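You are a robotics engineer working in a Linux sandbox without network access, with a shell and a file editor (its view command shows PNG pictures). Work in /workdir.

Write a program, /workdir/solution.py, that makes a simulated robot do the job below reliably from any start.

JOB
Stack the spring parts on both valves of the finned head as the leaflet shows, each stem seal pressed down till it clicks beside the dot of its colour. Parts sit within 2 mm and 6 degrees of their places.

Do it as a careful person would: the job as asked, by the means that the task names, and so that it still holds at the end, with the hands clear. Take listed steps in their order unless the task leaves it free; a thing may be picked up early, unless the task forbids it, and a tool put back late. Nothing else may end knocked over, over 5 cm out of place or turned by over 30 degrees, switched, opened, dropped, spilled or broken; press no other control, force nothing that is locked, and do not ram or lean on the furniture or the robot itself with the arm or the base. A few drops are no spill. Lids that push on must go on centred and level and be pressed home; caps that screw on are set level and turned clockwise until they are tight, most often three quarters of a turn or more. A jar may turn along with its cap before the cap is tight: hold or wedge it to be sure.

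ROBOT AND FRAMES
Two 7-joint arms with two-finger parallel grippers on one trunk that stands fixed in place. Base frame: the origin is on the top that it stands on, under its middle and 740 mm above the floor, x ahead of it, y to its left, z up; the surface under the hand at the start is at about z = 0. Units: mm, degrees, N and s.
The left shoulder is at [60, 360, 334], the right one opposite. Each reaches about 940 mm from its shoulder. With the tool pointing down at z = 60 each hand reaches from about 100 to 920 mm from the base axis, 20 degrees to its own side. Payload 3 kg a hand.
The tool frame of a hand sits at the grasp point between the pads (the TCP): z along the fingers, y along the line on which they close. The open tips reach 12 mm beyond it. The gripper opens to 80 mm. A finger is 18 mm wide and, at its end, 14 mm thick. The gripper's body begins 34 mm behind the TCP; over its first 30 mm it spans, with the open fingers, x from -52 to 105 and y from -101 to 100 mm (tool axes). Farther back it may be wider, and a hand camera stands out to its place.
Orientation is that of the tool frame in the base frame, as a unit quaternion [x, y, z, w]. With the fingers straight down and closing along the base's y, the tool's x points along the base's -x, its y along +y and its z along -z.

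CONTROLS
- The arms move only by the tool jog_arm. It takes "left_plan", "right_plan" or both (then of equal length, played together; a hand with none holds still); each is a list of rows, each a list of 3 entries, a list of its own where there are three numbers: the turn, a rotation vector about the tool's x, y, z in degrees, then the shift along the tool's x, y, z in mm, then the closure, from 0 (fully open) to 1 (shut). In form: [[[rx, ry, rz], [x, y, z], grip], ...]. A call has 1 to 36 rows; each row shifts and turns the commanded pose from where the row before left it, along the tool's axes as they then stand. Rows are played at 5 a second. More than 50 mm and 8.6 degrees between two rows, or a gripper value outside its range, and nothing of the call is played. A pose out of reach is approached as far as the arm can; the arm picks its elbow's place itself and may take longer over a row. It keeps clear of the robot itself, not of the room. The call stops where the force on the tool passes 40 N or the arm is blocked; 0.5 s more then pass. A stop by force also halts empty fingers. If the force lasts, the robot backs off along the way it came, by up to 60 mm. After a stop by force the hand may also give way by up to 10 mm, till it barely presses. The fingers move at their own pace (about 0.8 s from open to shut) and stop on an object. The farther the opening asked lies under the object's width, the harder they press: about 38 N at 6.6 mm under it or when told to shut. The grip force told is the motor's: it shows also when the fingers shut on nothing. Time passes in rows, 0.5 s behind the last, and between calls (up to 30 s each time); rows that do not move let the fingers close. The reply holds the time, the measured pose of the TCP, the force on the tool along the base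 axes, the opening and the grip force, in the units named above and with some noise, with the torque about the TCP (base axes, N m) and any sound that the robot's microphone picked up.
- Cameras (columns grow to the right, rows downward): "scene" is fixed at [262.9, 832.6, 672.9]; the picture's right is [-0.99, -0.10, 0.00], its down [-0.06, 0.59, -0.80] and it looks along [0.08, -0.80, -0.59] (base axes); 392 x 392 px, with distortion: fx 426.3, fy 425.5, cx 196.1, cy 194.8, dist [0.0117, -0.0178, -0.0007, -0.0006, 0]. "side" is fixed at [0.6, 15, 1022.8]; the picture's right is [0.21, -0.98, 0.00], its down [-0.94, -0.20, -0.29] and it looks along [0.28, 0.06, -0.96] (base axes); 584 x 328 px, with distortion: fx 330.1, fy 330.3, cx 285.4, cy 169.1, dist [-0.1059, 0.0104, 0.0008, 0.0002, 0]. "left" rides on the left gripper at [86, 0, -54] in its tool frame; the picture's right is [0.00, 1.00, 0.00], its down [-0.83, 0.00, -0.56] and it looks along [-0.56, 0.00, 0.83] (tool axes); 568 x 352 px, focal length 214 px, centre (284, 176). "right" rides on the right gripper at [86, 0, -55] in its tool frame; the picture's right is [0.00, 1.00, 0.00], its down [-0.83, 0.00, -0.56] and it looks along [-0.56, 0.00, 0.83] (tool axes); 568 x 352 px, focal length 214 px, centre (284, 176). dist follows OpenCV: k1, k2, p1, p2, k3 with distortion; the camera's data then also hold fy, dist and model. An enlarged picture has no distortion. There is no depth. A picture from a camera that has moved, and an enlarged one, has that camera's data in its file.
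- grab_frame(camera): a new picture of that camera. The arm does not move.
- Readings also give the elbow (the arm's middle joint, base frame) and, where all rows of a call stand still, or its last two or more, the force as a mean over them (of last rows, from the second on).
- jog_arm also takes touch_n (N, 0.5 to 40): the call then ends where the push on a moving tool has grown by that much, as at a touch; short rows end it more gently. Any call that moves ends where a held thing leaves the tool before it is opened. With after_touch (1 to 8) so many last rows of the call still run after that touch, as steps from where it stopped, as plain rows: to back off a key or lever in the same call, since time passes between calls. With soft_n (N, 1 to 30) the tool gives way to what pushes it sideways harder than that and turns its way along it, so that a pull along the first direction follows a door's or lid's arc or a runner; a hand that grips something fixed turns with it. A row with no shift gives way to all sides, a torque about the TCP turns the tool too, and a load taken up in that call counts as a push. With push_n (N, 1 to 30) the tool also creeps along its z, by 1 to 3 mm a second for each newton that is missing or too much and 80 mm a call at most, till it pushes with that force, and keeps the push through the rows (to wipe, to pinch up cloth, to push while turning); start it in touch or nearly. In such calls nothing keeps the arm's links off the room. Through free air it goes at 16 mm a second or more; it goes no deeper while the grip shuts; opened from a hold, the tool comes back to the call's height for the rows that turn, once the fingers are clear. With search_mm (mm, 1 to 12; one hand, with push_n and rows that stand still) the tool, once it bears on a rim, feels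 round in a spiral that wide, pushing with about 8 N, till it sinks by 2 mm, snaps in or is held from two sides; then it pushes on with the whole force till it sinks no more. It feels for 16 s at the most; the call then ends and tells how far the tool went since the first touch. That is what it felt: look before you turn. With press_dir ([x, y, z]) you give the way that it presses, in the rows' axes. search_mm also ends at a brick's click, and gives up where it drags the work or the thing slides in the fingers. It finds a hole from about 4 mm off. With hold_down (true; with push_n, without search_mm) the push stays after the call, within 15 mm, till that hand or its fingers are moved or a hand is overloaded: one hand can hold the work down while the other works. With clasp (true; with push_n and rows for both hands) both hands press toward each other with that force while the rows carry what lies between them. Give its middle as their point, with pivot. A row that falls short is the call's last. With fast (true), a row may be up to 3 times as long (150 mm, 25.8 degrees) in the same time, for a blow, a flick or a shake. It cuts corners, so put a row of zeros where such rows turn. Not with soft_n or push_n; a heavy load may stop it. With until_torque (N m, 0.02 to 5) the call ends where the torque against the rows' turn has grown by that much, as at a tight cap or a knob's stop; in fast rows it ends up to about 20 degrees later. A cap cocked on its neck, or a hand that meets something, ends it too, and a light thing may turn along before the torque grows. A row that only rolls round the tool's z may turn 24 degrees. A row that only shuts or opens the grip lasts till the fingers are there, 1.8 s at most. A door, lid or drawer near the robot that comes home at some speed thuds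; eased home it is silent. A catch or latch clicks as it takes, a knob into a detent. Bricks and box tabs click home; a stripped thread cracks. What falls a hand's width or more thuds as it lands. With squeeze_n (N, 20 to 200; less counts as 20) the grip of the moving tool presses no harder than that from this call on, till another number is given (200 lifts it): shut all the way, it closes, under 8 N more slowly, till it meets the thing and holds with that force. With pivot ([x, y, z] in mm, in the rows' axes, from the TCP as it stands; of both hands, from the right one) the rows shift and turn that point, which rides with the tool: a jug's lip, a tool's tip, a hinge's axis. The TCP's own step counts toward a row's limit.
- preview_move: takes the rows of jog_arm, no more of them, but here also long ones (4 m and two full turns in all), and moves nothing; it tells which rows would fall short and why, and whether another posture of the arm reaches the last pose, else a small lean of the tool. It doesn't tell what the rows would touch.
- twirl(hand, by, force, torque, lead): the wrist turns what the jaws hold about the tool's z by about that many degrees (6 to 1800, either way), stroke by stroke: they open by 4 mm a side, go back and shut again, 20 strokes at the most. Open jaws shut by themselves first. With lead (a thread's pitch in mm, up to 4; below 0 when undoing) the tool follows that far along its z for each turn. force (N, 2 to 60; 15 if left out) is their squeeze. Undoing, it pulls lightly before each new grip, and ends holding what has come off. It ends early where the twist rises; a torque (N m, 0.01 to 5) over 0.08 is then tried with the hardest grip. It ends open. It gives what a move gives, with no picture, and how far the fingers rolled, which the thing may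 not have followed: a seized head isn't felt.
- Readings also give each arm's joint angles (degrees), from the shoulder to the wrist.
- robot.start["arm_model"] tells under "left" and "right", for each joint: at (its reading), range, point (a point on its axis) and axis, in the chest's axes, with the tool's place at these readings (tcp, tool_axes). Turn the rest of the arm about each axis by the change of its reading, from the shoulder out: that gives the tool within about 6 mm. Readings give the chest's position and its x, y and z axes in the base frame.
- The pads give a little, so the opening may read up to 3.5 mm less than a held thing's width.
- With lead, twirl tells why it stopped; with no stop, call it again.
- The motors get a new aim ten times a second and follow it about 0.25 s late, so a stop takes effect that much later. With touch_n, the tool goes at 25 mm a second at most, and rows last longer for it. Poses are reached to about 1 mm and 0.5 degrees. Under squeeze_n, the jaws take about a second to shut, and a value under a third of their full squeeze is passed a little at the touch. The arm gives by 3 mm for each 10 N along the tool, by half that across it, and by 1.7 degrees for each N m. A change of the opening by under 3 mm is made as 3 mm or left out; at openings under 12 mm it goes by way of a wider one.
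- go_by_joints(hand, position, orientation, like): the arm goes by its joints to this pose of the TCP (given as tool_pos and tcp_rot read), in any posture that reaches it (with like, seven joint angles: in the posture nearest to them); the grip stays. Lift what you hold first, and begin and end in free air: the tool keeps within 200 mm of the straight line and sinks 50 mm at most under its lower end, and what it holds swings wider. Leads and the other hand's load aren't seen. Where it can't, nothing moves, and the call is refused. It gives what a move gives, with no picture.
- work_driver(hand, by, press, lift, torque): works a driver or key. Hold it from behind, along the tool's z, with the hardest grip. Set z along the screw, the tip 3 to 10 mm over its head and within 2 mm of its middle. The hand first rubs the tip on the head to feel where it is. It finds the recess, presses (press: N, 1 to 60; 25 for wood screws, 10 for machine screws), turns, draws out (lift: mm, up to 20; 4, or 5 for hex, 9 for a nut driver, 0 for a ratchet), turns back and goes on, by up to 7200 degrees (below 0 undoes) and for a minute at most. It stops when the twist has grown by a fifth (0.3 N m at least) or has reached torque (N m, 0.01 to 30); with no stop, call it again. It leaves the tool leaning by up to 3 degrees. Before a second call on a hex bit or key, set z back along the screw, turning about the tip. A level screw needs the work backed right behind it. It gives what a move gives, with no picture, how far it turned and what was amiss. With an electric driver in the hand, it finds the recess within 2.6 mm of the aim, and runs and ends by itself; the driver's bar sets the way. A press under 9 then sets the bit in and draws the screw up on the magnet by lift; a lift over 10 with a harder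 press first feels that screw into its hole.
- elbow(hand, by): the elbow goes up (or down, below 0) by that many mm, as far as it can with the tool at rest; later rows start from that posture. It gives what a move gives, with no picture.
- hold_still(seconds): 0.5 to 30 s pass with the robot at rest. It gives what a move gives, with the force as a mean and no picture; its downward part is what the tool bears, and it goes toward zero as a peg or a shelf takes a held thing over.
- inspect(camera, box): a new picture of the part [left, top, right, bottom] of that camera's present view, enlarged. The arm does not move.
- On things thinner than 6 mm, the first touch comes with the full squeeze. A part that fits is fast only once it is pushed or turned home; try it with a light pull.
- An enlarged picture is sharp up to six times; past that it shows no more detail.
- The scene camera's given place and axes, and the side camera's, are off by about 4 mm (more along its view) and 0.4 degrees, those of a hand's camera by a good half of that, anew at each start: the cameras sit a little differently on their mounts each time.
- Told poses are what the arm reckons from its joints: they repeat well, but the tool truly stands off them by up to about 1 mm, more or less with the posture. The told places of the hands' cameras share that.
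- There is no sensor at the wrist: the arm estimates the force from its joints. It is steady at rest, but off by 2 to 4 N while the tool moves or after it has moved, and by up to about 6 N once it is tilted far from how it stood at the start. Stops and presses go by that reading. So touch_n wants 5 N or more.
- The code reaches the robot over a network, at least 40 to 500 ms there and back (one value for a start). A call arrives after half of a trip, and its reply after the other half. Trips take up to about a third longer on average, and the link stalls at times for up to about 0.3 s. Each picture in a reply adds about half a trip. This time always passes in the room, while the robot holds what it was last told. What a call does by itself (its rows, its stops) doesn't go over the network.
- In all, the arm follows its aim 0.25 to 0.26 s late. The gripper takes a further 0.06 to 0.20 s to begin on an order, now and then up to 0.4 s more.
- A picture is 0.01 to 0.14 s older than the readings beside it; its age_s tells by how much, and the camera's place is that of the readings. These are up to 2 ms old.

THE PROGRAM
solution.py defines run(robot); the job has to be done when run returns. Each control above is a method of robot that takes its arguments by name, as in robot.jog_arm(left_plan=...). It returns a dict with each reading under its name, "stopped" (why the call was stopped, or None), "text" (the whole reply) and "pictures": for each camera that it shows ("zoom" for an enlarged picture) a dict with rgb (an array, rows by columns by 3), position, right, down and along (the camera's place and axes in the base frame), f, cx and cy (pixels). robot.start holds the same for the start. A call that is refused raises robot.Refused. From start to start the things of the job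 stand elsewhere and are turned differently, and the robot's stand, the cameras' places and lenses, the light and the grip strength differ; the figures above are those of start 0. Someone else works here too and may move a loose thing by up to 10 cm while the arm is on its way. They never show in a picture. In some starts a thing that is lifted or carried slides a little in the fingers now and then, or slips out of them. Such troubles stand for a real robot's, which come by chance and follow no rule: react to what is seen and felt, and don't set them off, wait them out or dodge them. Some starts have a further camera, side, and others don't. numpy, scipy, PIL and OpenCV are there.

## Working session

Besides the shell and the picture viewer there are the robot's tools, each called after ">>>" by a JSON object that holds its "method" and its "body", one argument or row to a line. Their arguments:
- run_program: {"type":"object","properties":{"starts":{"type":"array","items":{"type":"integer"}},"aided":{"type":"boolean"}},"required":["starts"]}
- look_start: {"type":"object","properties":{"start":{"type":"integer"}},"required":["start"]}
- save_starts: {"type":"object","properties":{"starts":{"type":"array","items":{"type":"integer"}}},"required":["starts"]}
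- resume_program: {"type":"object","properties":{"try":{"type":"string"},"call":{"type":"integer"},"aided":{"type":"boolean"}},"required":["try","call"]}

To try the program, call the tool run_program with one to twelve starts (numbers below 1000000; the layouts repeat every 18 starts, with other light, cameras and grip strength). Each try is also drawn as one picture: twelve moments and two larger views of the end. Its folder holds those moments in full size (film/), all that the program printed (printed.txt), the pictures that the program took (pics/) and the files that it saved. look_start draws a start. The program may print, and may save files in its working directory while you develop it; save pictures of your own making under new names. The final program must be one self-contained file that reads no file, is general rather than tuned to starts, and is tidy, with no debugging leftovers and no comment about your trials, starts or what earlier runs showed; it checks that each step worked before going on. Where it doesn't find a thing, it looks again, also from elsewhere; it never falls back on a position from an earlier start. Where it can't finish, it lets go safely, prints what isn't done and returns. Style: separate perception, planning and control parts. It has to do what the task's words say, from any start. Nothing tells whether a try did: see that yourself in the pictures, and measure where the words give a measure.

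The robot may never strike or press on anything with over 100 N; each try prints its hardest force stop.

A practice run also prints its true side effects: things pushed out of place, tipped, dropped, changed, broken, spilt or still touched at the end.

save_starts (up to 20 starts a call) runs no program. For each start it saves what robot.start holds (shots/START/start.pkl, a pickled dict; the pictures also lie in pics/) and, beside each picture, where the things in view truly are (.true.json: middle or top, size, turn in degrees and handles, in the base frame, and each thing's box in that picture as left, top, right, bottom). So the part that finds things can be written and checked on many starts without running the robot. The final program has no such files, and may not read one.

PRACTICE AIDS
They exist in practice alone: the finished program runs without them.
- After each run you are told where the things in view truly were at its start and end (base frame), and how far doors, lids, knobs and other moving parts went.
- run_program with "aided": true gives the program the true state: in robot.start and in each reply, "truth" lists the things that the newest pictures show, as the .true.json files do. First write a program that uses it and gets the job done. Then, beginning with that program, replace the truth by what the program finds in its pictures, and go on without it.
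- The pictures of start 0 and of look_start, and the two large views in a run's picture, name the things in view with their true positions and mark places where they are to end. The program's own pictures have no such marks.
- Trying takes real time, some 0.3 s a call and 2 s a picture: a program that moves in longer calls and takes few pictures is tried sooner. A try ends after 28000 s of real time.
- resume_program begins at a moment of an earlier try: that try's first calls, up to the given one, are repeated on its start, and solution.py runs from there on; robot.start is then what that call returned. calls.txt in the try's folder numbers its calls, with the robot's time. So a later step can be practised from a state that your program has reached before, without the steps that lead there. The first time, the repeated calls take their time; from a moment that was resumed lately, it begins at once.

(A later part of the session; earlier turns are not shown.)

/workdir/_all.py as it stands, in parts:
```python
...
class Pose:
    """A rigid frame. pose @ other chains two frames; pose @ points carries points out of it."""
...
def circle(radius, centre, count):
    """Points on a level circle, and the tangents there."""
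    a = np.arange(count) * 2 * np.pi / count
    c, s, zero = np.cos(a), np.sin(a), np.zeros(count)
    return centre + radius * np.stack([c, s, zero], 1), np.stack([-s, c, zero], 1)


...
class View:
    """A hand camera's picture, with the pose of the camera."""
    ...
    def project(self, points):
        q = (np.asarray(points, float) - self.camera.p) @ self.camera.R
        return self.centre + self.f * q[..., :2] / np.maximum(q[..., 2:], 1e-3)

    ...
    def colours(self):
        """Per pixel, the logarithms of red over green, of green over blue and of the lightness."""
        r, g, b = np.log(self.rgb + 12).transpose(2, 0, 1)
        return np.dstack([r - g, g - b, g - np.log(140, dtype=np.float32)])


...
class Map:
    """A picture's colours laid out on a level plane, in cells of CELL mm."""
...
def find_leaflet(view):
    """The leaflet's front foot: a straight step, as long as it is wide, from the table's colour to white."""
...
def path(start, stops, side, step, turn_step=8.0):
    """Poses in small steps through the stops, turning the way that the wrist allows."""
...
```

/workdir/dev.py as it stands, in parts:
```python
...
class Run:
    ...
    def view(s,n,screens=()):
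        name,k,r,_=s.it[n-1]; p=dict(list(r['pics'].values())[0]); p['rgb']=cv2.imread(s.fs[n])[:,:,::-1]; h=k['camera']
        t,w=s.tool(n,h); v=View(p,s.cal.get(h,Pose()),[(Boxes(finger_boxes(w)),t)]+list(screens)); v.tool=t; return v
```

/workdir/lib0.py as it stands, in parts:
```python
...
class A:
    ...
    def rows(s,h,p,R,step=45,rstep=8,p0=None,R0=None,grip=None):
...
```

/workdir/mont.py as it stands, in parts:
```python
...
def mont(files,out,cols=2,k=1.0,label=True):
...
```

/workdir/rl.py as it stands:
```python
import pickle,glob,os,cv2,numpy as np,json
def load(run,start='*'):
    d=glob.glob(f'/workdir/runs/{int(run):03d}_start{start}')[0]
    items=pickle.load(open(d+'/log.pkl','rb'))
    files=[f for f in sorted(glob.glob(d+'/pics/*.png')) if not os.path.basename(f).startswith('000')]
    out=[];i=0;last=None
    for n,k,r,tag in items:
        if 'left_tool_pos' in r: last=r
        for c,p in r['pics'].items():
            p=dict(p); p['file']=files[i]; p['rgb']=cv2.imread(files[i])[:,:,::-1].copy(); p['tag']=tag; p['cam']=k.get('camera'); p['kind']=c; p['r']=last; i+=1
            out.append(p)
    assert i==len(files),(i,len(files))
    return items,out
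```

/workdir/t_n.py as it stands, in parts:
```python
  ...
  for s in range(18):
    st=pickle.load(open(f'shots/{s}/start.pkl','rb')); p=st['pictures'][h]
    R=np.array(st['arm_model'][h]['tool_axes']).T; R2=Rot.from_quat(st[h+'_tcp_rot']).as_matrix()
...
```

```bash
cd /workdir; cat src/f_job.py src/z_dev.py
```

```text
class Lookout:
    """Aims the cameras and keeps the scene up to date."""

    def __init__(self, scene):
        self.scene = scene

    def sight_head(self, arm, guess, reach):
        """A view of the head's deck, and the head's pose if it is within reach of the guess."""
        screens = [(part.kind.shape, guess @ part.pose) for part in self.scene.stacked]
        if arm.held:
            screens.append((arm.held.kind.shape, arm.pose @ arm.held.pose))
        view = arm.zoom(guess.p, 58 + reach / 2, screens)
        if arm.correction:
            return view, view and fit_head(view, at_height(guess, DECK_Z), reach, 0.3)
        return view, view and fit_head(view, guess, reach, 3.0)

    def track_head(self, arm, reach=8):
        view, head = self.sight_head(arm, self.scene.head, reach)
        if not head:
            raise Mishap("the head isn't where it was")
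        self.scene.head = head
        return view, head

    def sight(self, arm, kind, guesses, reach, doubt, screens, least=0.45):
        """The pose of a part of this kind near the guesses, or None."""
        places = np.array([guess.p for guess in guesses])
        view = arm.zoom(places.mean(0), kind.shape.extent + reach + norm(np.ptp(places, axis=0)) / 2, screens)
        return view and recognised(kind, locate(kind.shape, guesses, view, reach, doubt), [view], least)

    def sight_again(self, arm, part):
        """The pose of a loose part, if it is still about where it was."""
        pose = self.sight(arm, part.kind, spun(part.kind.shape, part.pose), 8, leeway((20, 20, 0.3), 1),
                          self.scene.screens(but=part), 0.35)
        return pose and Pose(pose.p, part.pose.R)

    def sight_offered(self, arm, giver):
        """The pose of the part that the other hand holds out, or None."""
        part = giver.held.carried(giver.pose)
        return self.sight(arm, part.kind, spun(part.kind.shape, part.pose), 6, leeway(1.5, 3),
                          [(Boxes(finger_boxes(giver.width)), giver.pose)], 0.3)

    def sight_on_valve(self, arm, kind, colour):
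        """The pose of a part of this kind on the valve, in its place or somewhat higher, or None."""
        guesses = [pose for rise in (0, 6, 12)
                   for pose in spun(kind.shape, Pose(self.scene.on_valve(colour, kind.place + rise)))]
        return self.sight(arm, kind, guesses, 4, leeway((0.2, 0.2, 4), 3), self.scene.screens())

    def track_held(self, arm):
        """Note where the held part is now. Tells whether it has slid or tilted in the fingers."""
        kind, before = arm.held.kind, arm.pose @ arm.held.pose
        guesses = [guess for tilt in (0, -8, 8, -16, 16)
                   for guess in spun(kind.shape, before.turned(arm.pose.R[:, 1] * tilt))]
        view = arm.zoom(before.p, kind.shape.extent + 6, self.scene.screens())
        fit = locate(kind.shape, guesses, view, 8, leeway((0.6, 0.5, 4), (1, 5, 1), arm.pose.R))
        moved = norm(fit.pose.p - before.p) > 1.5 or angle_between(fit.pose.axis, before.axis) > 2.5
        if fit.score < max(0.4, agreement(kind.shape, before, view) + 0.05 * moved):
            return False
        arm.held = Part(kind, arm.pose.inv() @ Pose(fit.pose.p, fit.pose.R if moved else before.R))
        return moved

    def find_head(self, arm, view):
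        heads = (self.sight_head(arm, guess, 12)[1] for guess in head_guesses(view, self.scene.leaflet)[:4])
        return next(filter(None, heads), None)

    def spots(self, view, kind):
        scene = self.scene
        known = [part.pose.p for part in scene.parts() if part.kind is kind]
        return likely_spots(view, kind, scene.head, scene.leaflet, known)

    def find_stock(self, arm, view, kind, count):
        """Look for parts of this kind that stand on their pegs, till the scene has count of them."""
        scene = self.scene
        for spot in self.spots(view, kind)[:7]:
            free = all(norm((part.pose.p - spot)[:2]) > part.kind.shape.radius for part in scene.loose)
            if free and spot[2] < DECK_Z and len(scene.of_kind(kind)) < count:
                pose = self.sight(arm, kind, spun(kind.shape, Pose(spot)), 12, leeway((20, 20, 0.3), 1), scene.screens())
                if pose:
                    scene.loose.append(Part(kind, at_height(settled(kind.shape, pose), kind.stock_z)))

    def find_trays(self, arm):
        scene = self.scene
        for tray in TRAYS:
            for guess in tray_guesses(tray, scene.loose)[:1] + [scene.trays.get(tray)] * (tray in scene.trays):
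                view = arm.zoom(guess.p, 115, scene.screens())
                fit = view and locate(tray, [guess], view, 5, leeway((5, 5, 0.01), 0.01))
                if fit and fit.score > 0.25:
                    scene.trays[tray] = fit.pose
                    break

    def examine(self, arm, kind, spot):
        """Look for a part of this kind near the spot, however it lies, from near and from two sides."""
        scene, views, yaws = self.scene, [], []
        for pose in close_up_poses(spot, arm.side):
            yaw = yaw_of(pose, arm.side)
            if len(views) < 2 and all(abs(yaw - other) > 80 for other in yaws) and arm.travel(pose, scene.obstacles()):
                views.append(arm.zoom(spot, kind.shape.extent + 22, scene.screens()))
                yaws.append(yaw)
        pose = len(views) == 2 and recognised(kind, pin_down(kind.shape, spot, views), views, 0.38)
        if pose and all(norm(part.pose.p - pose.p) > kind.shape.radius for part in scene.parts() if part.kind is kind):
            scene.loose.append(Part(kind, settled(kind.shape, pose)))

    def survey(self, arm, wanted):
        """Find the leaflet, the head and the wanted parts: a list of kinds, the next one first."""
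        scene, head, examined = self.scene, None, []

        def missing(kind):
            return len(scene.of_kind(kind)) < wanted.count(kind)

        for pose in survey_poses():
            if not arm.travel(pose, scene.obstacles()):
                continue
            view = arm.look()
            scene.leaflet = find_leaflet(view) or scene.leaflet
            head = head or scene.leaflet and self.find_head(arm, view)
            if not head:
                continue
            scene.head = head
            if not wanted:
                return
            for kind in sorted(set(wanted) - set(scene.handled), key=lambda kind: -kind.shape.extent):
                self.find_stock(arm, view, kind, wanted.count(kind))
            self.find_trays(arm)
            kind = wanted[0]
            if kind in scene.handled and not arm.held:
                for spot in [scene.handled[kind]] + self.spots(view, kind)[:3]:
                    if missing(kind) and all(norm(spot - other) > 12 for other in examined):
                        examined.append(spot)
                        self.examine(arm, kind, spot)
            if arm.held or not missing(kind):
                return
        if not head or not scene.of_kind(wanted[0]):
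            raise Mishap(f"the {wanted[0].name if head else 'head'} can't be found")

    def calibrate(self, arm):
        """Learn where the camera truly sits, by looking at the head from several sides."""
        sightings = []
        for group in calibration_poses(self.scene, arm.side):
            if any(arm.travel(pose, self.scene.obstacles()) for pose in group):
                sightings.append(self.track_head(arm, 12))
        if len(sightings) < 4:
            raise Mishap("the head can't be seen from enough sides")
        correction, misfit = calibrate(sightings)
        if misfit > 0.45:
            raise Mishap("the head moved while it was looked at")
        arm.correction = correction


class Job:
    """The leaflet's steps, one part at a time, each with the arm that reaches across to it."""

    MOVES, MISHAPS = 40, 7                      # the most that one step may take

    def __init__(self, robot):
        self.robot = robot
        self.arms = [Arm(robot, name) for name in ("left", "right")]
        self.arm = self.arms[0]                 # the working one; the other is parked
        self.scene = Scene()
        self.lookout = Lookout(self.scene)
        self.todo = list(STEPS)
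        self.surveyed = self.clicked = False

    @property
    def other(self):
        return self.arms[self.arm is self.arms[0]]

    def do(self):
        for arm in self.arms:
            arm.move(at_height(arm.aim, 420))
        self.park(self.other)
        while self.todo:
            self.do_step(*self.todo[0])
            self.todo.pop(0)

    def do_step(self, kind, colour):
        """Make one move after another till a part of this kind is seen in its place on that valve."""
        self.scene.tried, self.clicked, mishaps = [], False, 0
        for _ in range(self.MOVES):
            try:
                self.advance(kind, colour)
            except (Mishap, self.robot.Refused) as mishap:
                print(f"Looking again: {mishap}")
                self.surveyed, mishaps = False, mishaps + 1
            if self.tick_off(kind, colour):
                return
            if mishaps > self.MISHAPS:
                break
        raise Mishap(f"the {kind.name} can't be brought home")

    def advance(self, kind, colour):
        held = self.arm.held
        if not all(arm.correction for arm in self.arms):
            self.calibrate()
        elif not self.surveyed:
            self.survey()
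        elif not held:
            self.fetch(kind)
        elif is_stackable(held):
            self.stack(colour)
        elif not (is_passable(held) and self.hand_over()):
            self.set_down()

    def tick_off(self, kind, colour):
        """Tells whether a part of this kind is home on that valve, and notes it as stacked."""
        scene = self.scene
        for part in scene.of_kind(kind):
            if scene.is_home(part, colour) and (self.clicked or kind not in SEALS.values()):
                scene.loose.remove(part)
                scene.stacked.append(part.carried(scene.head.inv()))
                return True
        return False

    def withdraw(self):
        """Take the working hand up and away from the things."""
        arm = self.arm
        if arm.aim.p[2] < DECK_Z + 100:
            arm.move(arm.aim.shifted(Z * 55))
        if not arm.travel(survey_poses()[0], self.scene.obstacles()):
            arm.move(at_height(arm.aim, 340))

    def park(self, arm):
        arm.move(tool_pose((480, -400 * arm.side, 500), 0))

    def change_arms(self):
        self.withdraw()
        self.park(self.arm)
        self.arm = self.other

    def calibrate(self):
        if self.arm.correction:
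            self.change_arms()
        self.withdraw()
        self.lookout.survey(self.arm, [])
        self.lookout.calibrate(self.arm)

    def survey(self):
        self.withdraw()
        self.lookout.survey(self.arm, [kind for kind, _ in self.todo[bool(self.arm.held):]])
        self.surveyed = True

    def approach(self, kind):
        """Bring a hand over a part of this kind. Gives the part and the grasp."""
        scene = self.scene
        for part in scene.of_kind(kind):
            for arm in sorted(self.arms, key=lambda arm: -arm.side * part.pose.p[1] - 100 * (arm is self.arm)):
                if arm is not self.arm and grasps(scene, part, arm.side):
                    self.change_arms()
                    self.survey()
                for grasp in grasps(scene, part, arm.side) if arm is self.arm else []:
                    if arm.travel(grasp.lead_in[0], scene.obstacles(), grasp.lead_in[1:], grasp.opening):
                        return part, grasp
        scene.loose = []
        raise Mishap(f"no hand can get at a {kind.name}")

    def fetch(self, kind):
        part, grasp = self.approach(kind)
        arm, scene = self.arm, self.scene
        pose = self.lookout.sight_again(arm, part)
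        scene.handled[kind] = part.pose.p
        scene.loose = [other for other in scene.loose if pose and other is not part]
        if not pose:
            raise Mishap(f"the {kind.name} isn't where it was")
        stops = [stop.shifted(pose.p - part.pose.p) for stop in grasp.lead_in[1:]]
        scene.tried.append(stops[-1])
        arm.feel_way(*stops)
        arm.grip(grasp.held.carried(stops[-1]))
        arm.go(arm.aim.shifted(Z * 55))

    def set_down(self):
        """Leave the held part on the table, where it can be taken in a better way."""
        arm, scene = self.arm, self.scene
        for tool in resting_places(scene, arm.held, arm.side):
            if arm.travel(tool.shifted(Z * 25), scene.obstacles(), [tool]):
                arm.move(tool.shifted(-Z), touch_n=7)
                scene.handled[arm.held.kind] = arm.pose @ arm.held.pose.p
                arm.let_go()
                self.surveyed = False
                return
        raise Mishap(f"there is no room to set the {arm.held.kind.name} down")

    def meet(self, giver, taker):
        """Hold the part out before the other hand. Tells whether both got there."""
        obstacles, opening = self.scene.obstacles(), 2 * giver.held.kind.shape.radius + 12
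        for give, take in meetings(giver.held, giver.side):
            if giver.travel(give, obstacles) and taker.travel(take.shifted(-50 * take.axis), obstacles, [take], opening):
                return True
        return False

    def hand_over(self):
        """Let the other hand take the held part the right way up. Tells whether it could."""
        giver, taker, kind = self.arm, self.other, self.arm.held.kind
        try:
            pose = self.meet(giver, taker) and self.lookout.sight_offered(taker, giver)
            if pose:
                take = Pose(pose.p - kind.take * taker.aim.axis, taker.aim.R)
                taker.feel_way(take.shifted(-25 * take.axis), take)
                taker.grip(Part(kind, pose))
                giver.let_go()
                self.arm = taker
            return bool(pose)
        finally:
            idle = self.other
            idle.move(idle.aim.shifted(-70 * idle.aim.axis))
            self.park(idle)

    def carry(self, colour):
        """Bring the held part over the valve. Gives the tool's yaw there."""
        arm, scene, kind = self.arm, self.scene, self.arm.held.kind
        for yaw in place_yaws(scene, arm.held, colour, arm.side):
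            over, home = (holding_at(arm.held, scene.on_valve(colour, height), yaw)
                          for height in (hover_height(kind), release_height(arm.held)))
            if arm.travel(over, scene.obstacles(), [home]):
                return yaw
        raise Mishap(f"there is no way to the valve for the {kind.name}")

    def lower(self, holding):
        """Take the held part down the valve by feel. holding(height) is the tool's pose on the way."""
        arm, kind = self.arm, self.arm.held.kind
        arm.go(holding(hover_height(kind)), holding(kind.entry + 4), touch_n=7)
        arm.settle()
        arm.go(holding(kind.entry + 3))
        goal = holding(release_height(arm.held))
        for _ in range(2):
            if arm.move(goal, touch_n=14) or arm.pose.p[2] < goal.p[2] + kind.drop:
                return
        if kind not in SEALS.values():
            arm.push(8, 1, search_mm=2)
            if arm.pose.p[2] > goal.p[2] + kind.drop:
                raise Mishap(f"the {kind.name} doesn't go on")

    def click(self):
        """Press the held seal till it clicks."""
        arm = self.arm
        for force, options in ((25, {}), (30, {}), (30, {"search_mm": 2})):
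            if "snap" not in arm.heard:
                arm.push(force, 2.4, **options)
        self.clicked = "snap" in arm.heard
        if not self.clicked:
            raise Mishap(f"the {arm.held.kind.name} didn't click")

    def stack(self, colour):
        arm, scene, kind = self.arm, self.scene, self.arm.held.kind
        yaw = self.carry(colour)
        self.lookout.track_head(arm)
        if self.lookout.track_held(arm):
            return
        scene.handled[kind] = scene.on_valve(colour, kind.place)
        arm.heard = ""
        self.lower(lambda height: holding_at(arm.held, scene.on_valve(colour, height), yaw))
        if kind in SEALS.values():
            self.click()
        arm.let_go()
        arm.go(at_height(arm.aim, DECK_Z + 100))
        arm.settle()
        self.lookout.track_head(arm)
        pose = self.lookout.sight_on_valve(arm, kind, colour)
        if not pose or not scene.is_home(Part(kind, pose), colour):
            raise Mishap(f"the {kind.name} isn't seen in its place")
        scene.loose.append(Part(kind, pose))

    def finish(self):
        """Leave nothing in the fingers, and take the hand away."""
        for move in [self.withdraw, self.set_down] * bool(self.arm.held) + [self.withdraw]:
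            with suppress(Mishap, self.robot.Refused):
                move()


def run(robot):
    job = Job(robot)
    try:
        job.do()
    except (Mishap, robot.Refused) as trouble:
        print(f"Giving up: {trouble}. Not done:",
              ", ".join(f"{kind.name} by the {colour} dot" for kind, colour in job.todo))
    job.finish()


# ---------------- development wrapper (not part of the final program) ----------------
import pickle as _pk, traceback as _tb, time as _tm
np.set_printoptions(suppress=True,precision=2,linewidth=200)
_T=[]
def _p(*a): _T.append(' '.join(str(x) for x in a))
class _Log:
    def __init__(s,robot):
        s.robot=robot; s.start=robot.start; s.Refused=robot.Refused; s.items=[]; s.tag=''; s.npic=0; s.prev=0; s.bad=0
    def __getattr__(s,n):
        f=getattr(s.robot,n)
        def g(**k):
            r=f(**k)
            d={a:b for a,b in r.items() if a!='pictures'}
            d['pics']={c:{a:b for a,b in p.items() if a!='rgb'} for c,p in r['pictures'].items()}
            s.items.append((n,k,d,s.tag))
            if n=='preview_move': s.prev+=1; s.bad+='every row is in reach' not in r['text']
            elif s.prev: 
                if s.bad: _p('    previews',s.prev,'failed',s.bad)
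                s.prev=s.bad=0
            if n=='jog_arm':
                h='left' if 'left_plan' in k else 'right'
                o={a:b for a,b in k.items() if not a.endswith('plan') and a!='press_dir'}
                if r['stopped'] or 'push_n' in o or r.get('heard') or o.get('touch_n')==14:
                    _p('    #%d'%len(s.items),h,o,r[h+'_tool_pos'],'F',r[h+'_contact_force'],'w',r[h+'_grip_width'],r.get('heard') or '',(r['stopped'] or '').split('): ')[-1][:60])
            return r
        return g
_LOG=[None]
def _n(): return '#%d'%len(_LOG[0].items)
def _wrap(cls,name,before=None,after=None):
    f=getattr(cls,name)
    def g(*a,**k):
        if before: before(*a,**k)
        r=f(*a,**k)
        if after: after(r,*a,**k)
        return r
    setattr(cls,name,g)
_recognised=recognised
_FITS=[]
def recognised(kind,f,views,least):
    r=_recognised(kind,f,views,least); view=views[-1]
    _FITS.append((len(_LOG[0].items),kind.name,f.pose.p,f.pose.R,view.camera.p,view.camera.R))
    _p('  ',_n(),'fit' if len(views)==1 else 'PIN',kind.name,'OK' if r else 'no','s %.2f t %.2f'%(f.score,max(tint_of(kind,f.pose,v) for v in views)),f.pose.p,'lean %.1f'%f.pose.lean,'px %.1f'%view.scale(f.pose.p))
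    return r
_locate=locate; _last=[None]
def locate(*a,**k):
    f=_last[0]=_locate(*a,**k)
    if isinstance(a[0],Tray): _p('  ',_n(),'tray s %.2f'%f.score,f.pose.p,'%.1f'%bearing(f.pose.R[:,0]),'d',f.pose.p-a[1][0].p)
    return f
_fit_head=fit_head
def fit_head(view,guess,*a,**k):
    r=_fit_head(view,guess,*a,**k); f=_last[0]
    _FITS.append((len(_LOG[0].items),'head',f.pose.p,f.pose.R,view.camera.p,view.camera.R))
    _p('  ',_n(),'head','OK' if r else 'no','s %.2f'%f.score,f.pose.p,'%.2f'%bearing(f.pose.R[:,0]),'px %.1f'%view.scale(f.pose.p))
    return r
_calibrate=calibrate
def calibrate(s):
    c,m=_calibrate(s); _p('   calibration',c.p,rotvec(c.R),'%.2f'%m); return c,m
def _init(s,*a): Exception.__init__(s,*a); _p('!! MISHAP',_n(),*a)
Mishap.__init__=_init
_wrap(Job,'do_step',lambda s,k,c:_p('STEP',k.name,c,_n(),'t',[i[2]['time'] for i in _LOG[0].items if 'time' in i[2]][-1:]))
_wrap(Lookout,'survey',lambda s,a,w:_p(' survey',a.name,_n()))
_wrap(Lookout,'examine',lambda s,a,k,sp:_p(' examine',k.name,sp,_n()))
def _h(h): return 'inhand %s slant %.0f bite %.1f'%(h.pose.p,slant(h),bite(h))
_wrap(Job,'approach',None,lambda r,s,k:_p(' grasp',_n(),s.arm.name,r[1].tool.p,'yaw %.0f'%yaw_of(r[1].tool,s.arm.side),'tilt %.0f'%(180-r[1].tool.lean),'open %.0f'%(r[1].opening-2*k.shape.radius),_h(r[1].held)))
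_wrap(Job,'hand_over',lambda s:_p(' HANDOVER',_n(),_h(s.arm.held)),lambda r,s:_p(' handed',_n(),_h(s.arm.held)))
_wrap(Job,'set_down',lambda s:_p(' SETDOWN',_n(),_h(s.arm.held)),lambda r,s:_p(' set',_n(),s.arm.pose.p,'tilt %.0f'%(180-s.arm.pose.lean)))
_wrap(Job,'carry',None,lambda r,s,*k:_p(' carry yaw',r,'w',s.arm.width,'inhand',s.arm.held.pose.p))
_wrap(Lookout,'track_held',None,lambda r,s,a:_p('   ',_n(),'held s %.2f'%_last[0].score,(a.pose.inv()@_last[0].pose).p,'tilt',rotvec(swing(-Z,(a.pose.inv()@_last[0].pose).axis))[:2],'kept',a.held.pose.p))
_INJECT=__INJECT__
_rng=[None]
_follow=Arm.follow; _carry=Job.carry; _incarry=[False]
def _carry2(s,c):
    _incarry[0]=True
    try: return _carry(s,c)
    finally: _incarry[0]=False
Job.carry=_carry2
def _follow2(arm,way):
    rng=_rng[0]
    if _incarry[0] and arm.held and rng.random()<_INJECT*0.5**_drops.get(_step[0],0):
        _drops[_step[0]]=_drops.get(_step[0],0)+1
        poses=path(arm.aim,way,arm.side,25)[:36]
        k=int(rng.integers(1,5)) if rng.random()<.6 else int(rng.integers(1,max(len(poses),2)))
        k=min(k,len(poses)-1)
        pl=arm.plan(poses[:k+4]); rows=list(pl.values())[0]; arm.opening=2*arm.held.kind.shape.radius+12
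        for r in rows[k:]: r[2]=1-arm.opening/80
        arm.read(arm.robot.jog_arm(**pl)); arm.aim=arm.pose; _p(' INJECTED DROP',_n(),k,len(poses),poses[k].p)
        arm.play([arm.aim])
    _follow(arm,way)
Arm.follow=_follow2
_drops={}; _step=[None]
_wrap(Job,'do_step',lambda s,k,c:_step.__setitem__(0,(k.name,c)))
_run=run
def run(robot):
    _LOG[0]=L=_Log(robot); t0=_tm.time(); _rng[0]=np.random.default_rng(int(robot.start['pictures']['right']['rgb'].sum())%100000)
    try: _run(L)
    except Exception: _p(_tb.format_exc()); print('CRASH',_tb.format_exc()[-600:])
    finally:
        _p('END real %.0f s cpu %.0f s'%(_tm.time()-t0,_tm.process_time()),_n())
        open('trace.txt','w').write('\n'.join(_T)+'\n'); _pk.dump(L.items,open('log.pkl','wb')); _pk.dump(_FITS,open('fits.pkl','wb'))
```

```bash
cd /workdir; cat dev.py calls.py pic.py; ls shots runs | head -150
```

```text
import glob,os
_src=''.join(open(f).read() for f in sorted(glob.glob('/workdir/src/[a-y]_*.py')))
exec(compile(_src,'/workdir/_all.py','exec'))
open('/workdir/_all.py','w').write(_src)
import rl,mont
np.set_printoptions(suppress=True,precision=2,linewidth=200)
def corr(m): return Pose(m[:3],turn(m[3:6]))
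def overlay(view,items,k=1,crop=None):
    im=cv2.resize(view.rgb[:,:,::-1].clip(0,255).astype(np.uint8),None,fx=k,fy=k,interpolation=cv2.INTER_CUBIC)
    for shape,pose in items:
        _,uv,_=visible_edges(shape,pose,view)
        for u in uv: cv2.circle(im,tuple(np.rint(((u+.5)*k-.5)*16).astype(int)),12,(255,0,255),-1,cv2.LINE_AA,4)
    if crop is not None:
        c=(view.project(items[0][1].p)*k).astype(int); r=int(crop*view.f/view.depth(items[0][1].p)*k)
        im=cv2.copyMakeBorder(im,r,r,r,r,0)[c[1]:c[1]+2*r,c[0]:c[0]+2*r]
        im=cv2.resize(im,(400,400),interpolation=cv2.INTER_AREA)
    return im
import json
def layout(s):
    th={}
    for f in glob.glob(f'/workdir/shots/{s%18}/pics/*.true.json'):
        for t in json.load(open(f))['things']: th[(t['name'],tuple(t['centre']))]=t
    return list(th.values())
import pickle, pic
class Run:
    def __init__(s,run,start):
        s.d=glob.glob(f'/workdir/runs/{int(run):03d}_start{start}')[0]; s.it=pickle.load(open(s.d+'/log.pkl','rb')); s.fs=pic.files(run,start)
        s.fits=pickle.load(open(s.d+'/fits.pkl','rb'))
        s.cal={}; arm=None
        for l in open(s.d+'/trace.txt'):
            if l.startswith(' survey'): arm=l.split()[1]
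            if 'calibration' in l:
                x=[float(t) for t in l.replace('[',' ').replace(']',' ').split()[1:7]]; s.cal[arm]=corr(np.array(x))
    def tool(s,n,h):
        r=next(i[2] for i in s.it[n-1::-1] if h+'_tool_pos' in i[2])
        return Pose(r[h+'_tool_pos'],Rotation.from_quat(r[h+'_tcp_rot']).as_matrix()),r[h+'_grip_width']
    def view(s,n,screens=()):
        name,k,r,_=s.it[n-1]; p=dict(list(r['pics'].values())[0]); p['rgb']=cv2.imread(s.fs[n])[:,:,::-1]; h=k['camera']
        t,w=s.tool(n,h); v=View(p,s.cal.get(h,Pose()),[(Boxes(finger_boxes(w)),t)]+list(screens)); v.tool=t; return v
import sys,pickle,glob,numpy as np
d=glob.glob(f'/workdir/runs/{int(sys.argv[1]):03d}_start{sys.argv[2]}')[0]
it=pickle.load(open(d+'/log.pkl','rb'))
for i in range(int(sys.argv[3]),min(len(it),int(sys.argv[4]))+1):
    n,k,r,_=it[i-1]
    h='left' if 'left_plan' in k else 'right' if 'right_plan' in k else (sys.argv[5] if len(sys.argv)>5 else 'right')
    o={a:(b if not a.endswith('plan') else '%d rows sum %s g%.2f'%(len(b),np.round(np.sum([x[1] for x in b],0),1),b[-1][2])) for a,b in k.items() if a not in('box','press_dir')}
    if n=='preview_move': print(i,n,o,r['text'][:260].replace('\n',' '))
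    else: print(i,n,o,r.get('time'),r.get(h+'_tool_pos'),'F',r.get(h+'_contact_force'),'w',r.get(h+'_grip_width'),r.get(h+'_gripper_force'),r.get('stopped'),r.get('heard') or '')
# pic.py run start out cols k call1 call2 ... : montage of the pictures taken by those calls
import sys,glob,os,pickle,mont
def files(run,start):
    d=glob.glob(f'/workdir/runs/{int(run):03d}_start{start}')[0]
    it=pickle.load(open(d+'/log.pkl','rb'))
    fs=[f for f in sorted(glob.glob(d+'/pics/*.png'),key=lambda f:int(os.path.basename(f).split('_')[0])) if not os.path.basename(f).startswith('000')]
    m={};i=0
    for n,(name,k,r,_) in enumerate(it,1):
        for c in r['pics']: m[n]=fs[i]; i+=1
    return m
if __name__=='__main__':
    m=files(sys.argv[1],sys.argv[2])
    mont.mont([m[int(c)] for c in sys.argv[6:]],sys.argv[3],int(sys.argv[4]),float(sys.argv[5]))
runs:
002_start0
003_start0
004_start9
005_start9
006_start9
007_start1
008_start2
009_start0
009_start13
009_start15
009_start3
009_start6
009_start9
010_start2
011_start2
012_start2
013_start2
014_start2
015_start2
016_start0
016_start1
016_start2
017_start0
017_start3
017_start4
017_start5
017_start6
017_start7
017_start8
017_start9
018_start2
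019_start0
019_start10
019_start11
019_start12
019_start13
019_start14
019_start15
019_start16
019_start17
019_start20
019_start8
019_start9
020_start0
020_start1
020_start10
020_start14
020_start3
020_start4
020_start7
020_start8
021_start2
022_start0
022_start2
022_start5
023_start0
023_start1
023_start3
023_start4
024_start4

shots:
0
1
10
11
12
13
14
15
16
17
2
3
4
5
6
7
8
9
```

```bash
cd /workdir; head -30 runs/023_start4/trace.txt; python - <<'E'
from dev import *
r=Run(23,4)
ns=[i+1 for i,it in enumerate(r.it) if it[0]=='grab_frame'][:8]
print(ns)
for n in ns:
    v=r.view(n); 
    plan = Map(v, 0.0)
    warmth = plan.colours[0] + plan.colours[1]
    print(n, r.it[n-1][1], np.median(warmth[plan.seen]), [np.median(c[plan.seen]) for c in plan.colours], find_leaflet(v) and find_leaflet(v).p)
mont.mont([r.fs[n] for n in ns[:6]],'v/a.png',3,1.0)
E
```

```text
STEP spring seat red #3 t [4.7]
 survey left #6
!! MISHAP #26 the head can't be found
 survey left #29
!! MISHAP #49 the head can't be found
 survey left #52
!! MISHAP #72 the head can't be found
 survey left #75
!! MISHAP #95 the head can't be found
 survey left #98
   #111 head OK s 0.90 [260.52  -9.65  57.14] -10.47 px 2.4
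   #115 head OK s 0.87 [260.3   -9.68  58.09] -10.43 px 2.6
   #119 head OK s 0.86 [261.05  -8.9   58.05] -10.51 px 2.6
   #123 head OK s 0.89 [261.17  -8.58  58.05] -10.43 px 2.7
   #127 head OK s 0.89 [260.41  -8.5   57.79] -10.41 px 2.7
   #131 head OK s 0.88 [260.25  -9.46  57.78] -10.41 px 2.7
   calibration [ 0.38  0.66 -0.13] [ 0.04  0.   -0.01] 0.10
 survey right #138
   #143 head OK s 0.85 [261.23  -8.98  56.49] -10.65 px 2.7
   #147 head OK s 0.88 [261.84  -8.61  56.9 ] -10.63 px 2.6
   #151 head OK s 0.84 [260.25  -9.08  57.06] -10.78 px 2.6
   #155 head OK s 0.88 [259.84  -8.94  56.66] -10.72 px 2.7
   #159 head OK s 0.87 [260.84  -7.38  56.39] -10.72 px 2.7
   #163 head OK s 0.88 [262.74  -8.65  56.58] -10.65 px 2.7
   calibration [-0.1  -1.02 -1.87] [-0.18 -0.02 -0.04] 0.10
 survey right #166
   #171 head OK s 0.84 [261.01  -9.38  57.98] -10.66 px 2.7
   #172 fit outer spring OK s 0.77 t 0.45 [ 351.47 -290.83   25.02] lean 0.2 px 3.0
   #173 fit outer spring OK s 0.76 t 0.46 [ 296.42 -301.38   25.05] lean 0.2 px 3.1
   #174 fit inner spring no s 0.41 t -0.19 [ 296.6  -303.02   22.5 ] lean 0.2 px 3.1
[10, 14, 18, 22, 26, 33, 37, 41]
10 {'camera': 'left'} 0.5269569 [np.float32(0.2537499), np.float32(0.27276298), np.float32(-0.18002097)] None
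14 {'camera': 'left'} 0.51804394 [np.float32(0.24952869), np.float32(0.26852146), np.float32(-0.1478707)] None
18 {'camera': 'left'} 0.5196394 [np.float32(0.25160715), np.float32(0.26729518), np.float32(-0.19849062)] None
22 {'camera': 'left'} 0.5249684 [np.float32(0.25313982), np.float32(0.27137345), np.float32(-0.10217203)] None
26 {'camera': 'left'} 0.51719034 [np.float32(0.24973327), np.float32(0.26656538), np.float32(-0.22158413)] None
33 {'camera': 'left'} 0.5276315 [np.float32(0.25424063), np.float32(0.2727163), np.float32(-0.20669216)] None
37 {'camera': 'left'} 0.5177198 [np.float32(0.24947989), np.float32(0.26807135), np.float32(-0.17504674)] None
41 {'camera': 'left'} 0.5192406 [np.float32(0.2515375), np.float32(0.26725894), np.float32(-0.1729804)] None
```

View /workdir/v/a.png

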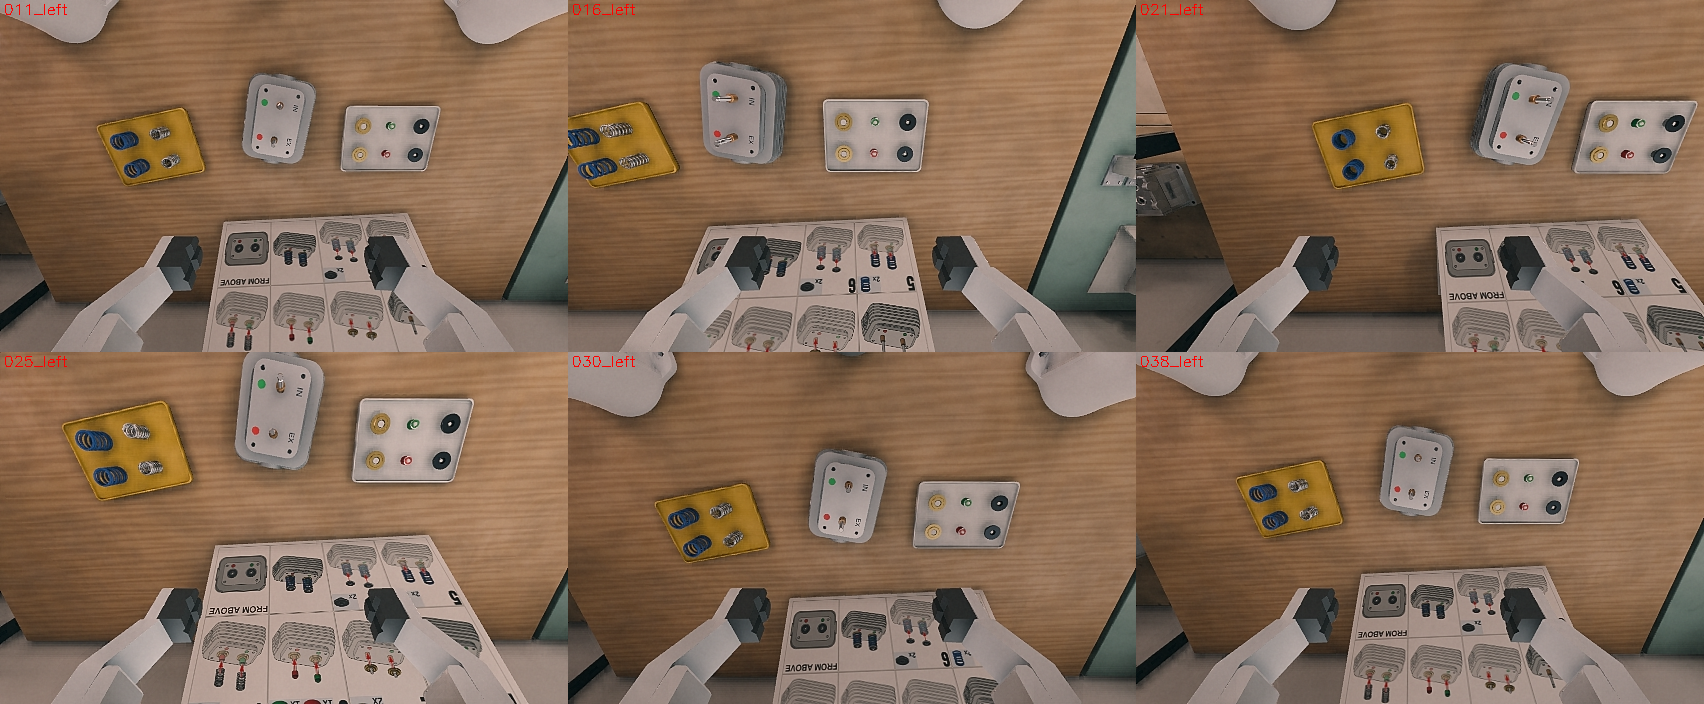

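>>> {"method": "save_starts", "body": {
  "starts": [1000,1001,1002,1003,1004,1005,1006,1007,1008,1009,1010,1011,1012,1013,1014,1015,1016,1017,1018,1019]
}}

```text
shots/1000: start.pkl, pics/000_scene.true.json, pics/000_right.true.json, pics/000_left.true.json, pics/000_side.true.json
shots/1001: start.pkl, pics/000_scene.true.json, pics/000_right.true.json, pics/000_left.true.json, pics/000_side.true.json
shots/1002: start.pkl, pics/000_scene.true.json, pics/000_right.true.json, pics/000_left.true.json, pics/000_side.true.json
shots/1003: start.pkl, pics/000_scene.true.json, pics/000_right.true.json, pics/000_left.true.json, pics/000_side.true.json
shots/1004: start.pkl, pics/000_scene.true.json, pics/000_right.true.json, pics/000_left.true.json, pics/000_side.true.json
shots/1005: start.pkl, pics/000_scene.true.json, pics/000_right.true.json, pics/000_left.true.json, pics/000_side.true.json
shots/1006: start.pkl, pics/000_scene.true.json, pics/000_right.true.json, pics/000_left.true.json, pics/000_side.true.json
shots/1007: start.pkl, pics/000_scene.true.json, pics/000_right.true.json, pics/000_left.true.json, pics/000_side.true.json
shots/1008: start.pkl, pics/000_scene.true.json, pics/000_right.true.json, pics/000_left.true.json, pics/000_side.true.json
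shots/1009: start.pkl, pics/000_scene.true.json, pics/000_right.true.json, pics/000_left.true.json, pics/000_side.true.json
shots/1010: start.pkl, pics/000_scene.true.json, pics/000_right.true.json, pics/000_left.true.json, pics/000_side.true.json
shots/1011: start.pkl, pics/000_scene.true.json, pics/000_right.true.json, pics/000_left.true.json, pics/000_side.true.json
shots/1012: start.pkl, pics/000_scene.true.json, pics/000_right.true.json, pics/000_left.true.json, pics/000_side.true.json
shots/1013: start.pkl, pics/000_scene.true.json, pics/000_right.true.json, pics/000_left.true.json, pics/000_side.true.json
shots/1014: start.pkl, pics/000_scene.true.json, pics/000_right.true.json, pics/000_left.true.json, pics/000_side.true.json
shots/1015: start.pkl, pics/000_scene.true.json, pics/000_right.true.json, pics/000_left.true.json, pics/000_side.true.json
shots/1016: start.pkl, pics/000_scene.true.json, pics/000_right.true.json, pics/000_left.true.json, pics/000_side.true.json
shots/1017: start.pkl, pics/000_scene.true.json, pics/000_right.true.json, pics/000_left.true.json, pics/000_side.true.json
shots/1018: start.pkl, pics/000_scene.true.json, pics/000_right.true.json, pics/000_left.true.json, pics/000_side.true.json
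shots/1019: start.pkl, pics/000_scene.true.json, pics/000_right.true.json, pics/000_left.true.json, pics/000_side.true.json
```

>>> {"method": "save_starts", "body": {
  "starts": [1020,1021,1022,1023,1024,1025,1026,1027,1028,1029,1030,1031,1032,1033,1034,1035,1036,1037,1038,1039]
}}

```text
shots/1020: start.pkl, pics/000_scene.true.json, pics/000_right.true.json, pics/000_left.true.json, pics/000_side.true.json
shots/1021: start.pkl, pics/000_scene.true.json, pics/000_right.true.json, pics/000_left.true.json, pics/000_side.true.json
shots/1022: start.pkl, pics/000_scene.true.json, pics/000_right.true.json, pics/000_left.true.json, pics/000_side.true.json
shots/1023: start.pkl, pics/000_scene.true.json, pics/000_right.true.json, pics/000_left.true.json, pics/000_side.true.json
shots/1024: start.pkl, pics/000_scene.true.json, pics/000_right.true.json, pics/000_left.true.json, pics/000_side.true.json
shots/1025: start.pkl, pics/000_scene.true.json, pics/000_right.true.json, pics/000_left.true.json, pics/000_side.true.json
shots/1026: start.pkl, pics/000_scene.true.json, pics/000_right.true.json, pics/000_left.true.json, pics/000_side.true.json
shots/1027: start.pkl, pics/000_scene.true.json, pics/000_right.true.json, pics/000_left.true.json, pics/000_side.true.json
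shots/1028: start.pkl, pics/000_scene.true.json, pics/000_right.true.json, pics/000_left.true.json, pics/000_side.true.json
shots/1029: start.pkl, pics/000_scene.true.json, pics/000_right.true.json, pics/000_left.true.json, pics/000_side.true.json
shots/1030: start.pkl, pics/000_scene.true.json, pics/000_right.true.json, pics/000_left.true.json, pics/000_side.true.json
shots/1031: start.pkl, pics/000_scene.true.json, pics/000_right.true.json, pics/000_left.true.json, pics/000_side.true.json
shots/1032: start.pkl, pics/000_scene.true.json, pics/000_right.true.json, pics/000_left.true.json, pics/000_side.true.json
shots/1033: start.pkl, pics/000_scene.true.json, pics/000_right.true.json, pics/000_left.true.json, pics/000_side.true.json
shots/1034: start.pkl, pics/000_scene.true.json, pics/000_right.true.json, pics/000_left.true.json, pics/000_side.true.json
shots/1035: start.pkl, pics/000_scene.true.json, pics/000_right.true.json, pics/000_left.true.json, pics/000_side.true.json
shots/1036: start.pkl, pics/000_scene.true.json, pics/000_right.true.json, pics/000_left.true.json, pics/000_side.true.json
shots/1037: start.pkl, pics/000_scene.true.json, pics/000_right.true.json, pics/000_left.true.json, pics/000_side.true.json
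shots/1038: start.pkl, pics/000_scene.true.json, pics/000_right.true.json, pics/000_left.true.json, pics/000_side.true.json
shots/1039: start.pkl, pics/000_scene.true.json, pics/000_right.true.json, pics/000_left.true.json, pics/000_side.true.json
```

```bash
cd /workdir; cat > t_w.py <<'E'
from dev import *
ss=sorted(int(os.path.basename(d)) for d in glob.glob('shots/*'))
ims=[];rows=[]
for s in ss:
    st=pickle.load(open(f'shots/{s}/start.pkl','rb'))
    for h in ('left','right'):
        p=st['pictures'][h]; rgb=np.asarray(p['rgb'])
        tool=Pose(st[h+'_tool_pos'],Rotation.from_quat(st[h+'_tcp_rot']).as_matrix())
        v=View(p,Pose())
        pts=tool@np.array([(9,y,z) for y in (-58,58) for z in (-18,)])
        uv=v.project(pts)
        im=rgb[:,:,::-1].copy()
        for u in uv: cv2.circle(im,tuple(np.rint(u).astype(int)),6,(255,0,255),1)
        c=np.median(np.concatenate([v.colours[int(u[1])-4:int(u[1])+5,int(u[0])-4:int(u[0])+5].reshape(-1,3) for u in uv]),0)
        rows.append((s,h,*c,p['f'],*uv.ravel(),st[h+'_grip_width']))
        cv2.putText(im,f'{s}{h[0]} {c}',(5,30),0,0.9,(0,0,255),2)
        ims.append(cv2.resize(im,None,fx=.5,fy=.5,interpolation=cv2.INTER_AREA))
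a=np.array([r[2:] for r in rows]); print(a.mean(0),a.std(0),a.min(0),a.max(0),sep='\n')
o=np.argsort(a[:,0]+a[:,1]); sel=list(o[:8])+list(o[-8:])+list(np.argsort(a[:,2])[:4])+list(np.argsort(a[:,2])[-4:])
cv2.imwrite('v/a.png',np.vstack([np.hstack([ims[i] for i in sel[k:k+6]]) for k in range(0,24,6)]))
E
python t_w.py
```

```text
[ -0.01  -0.     0.21 214.2  114.14 300.39 452.62 300.45  80.01]
[0.03 0.02 0.11 0.   1.42 0.86 1.52 0.85 0.08]
[ -0.11  -0.06  -0.11 214.2  111.11 298.39 449.54 298.68  79.9 ]
[  0.09   0.07   0.47 214.2  117.74 302.84 455.97 302.52  80.2 ]
```

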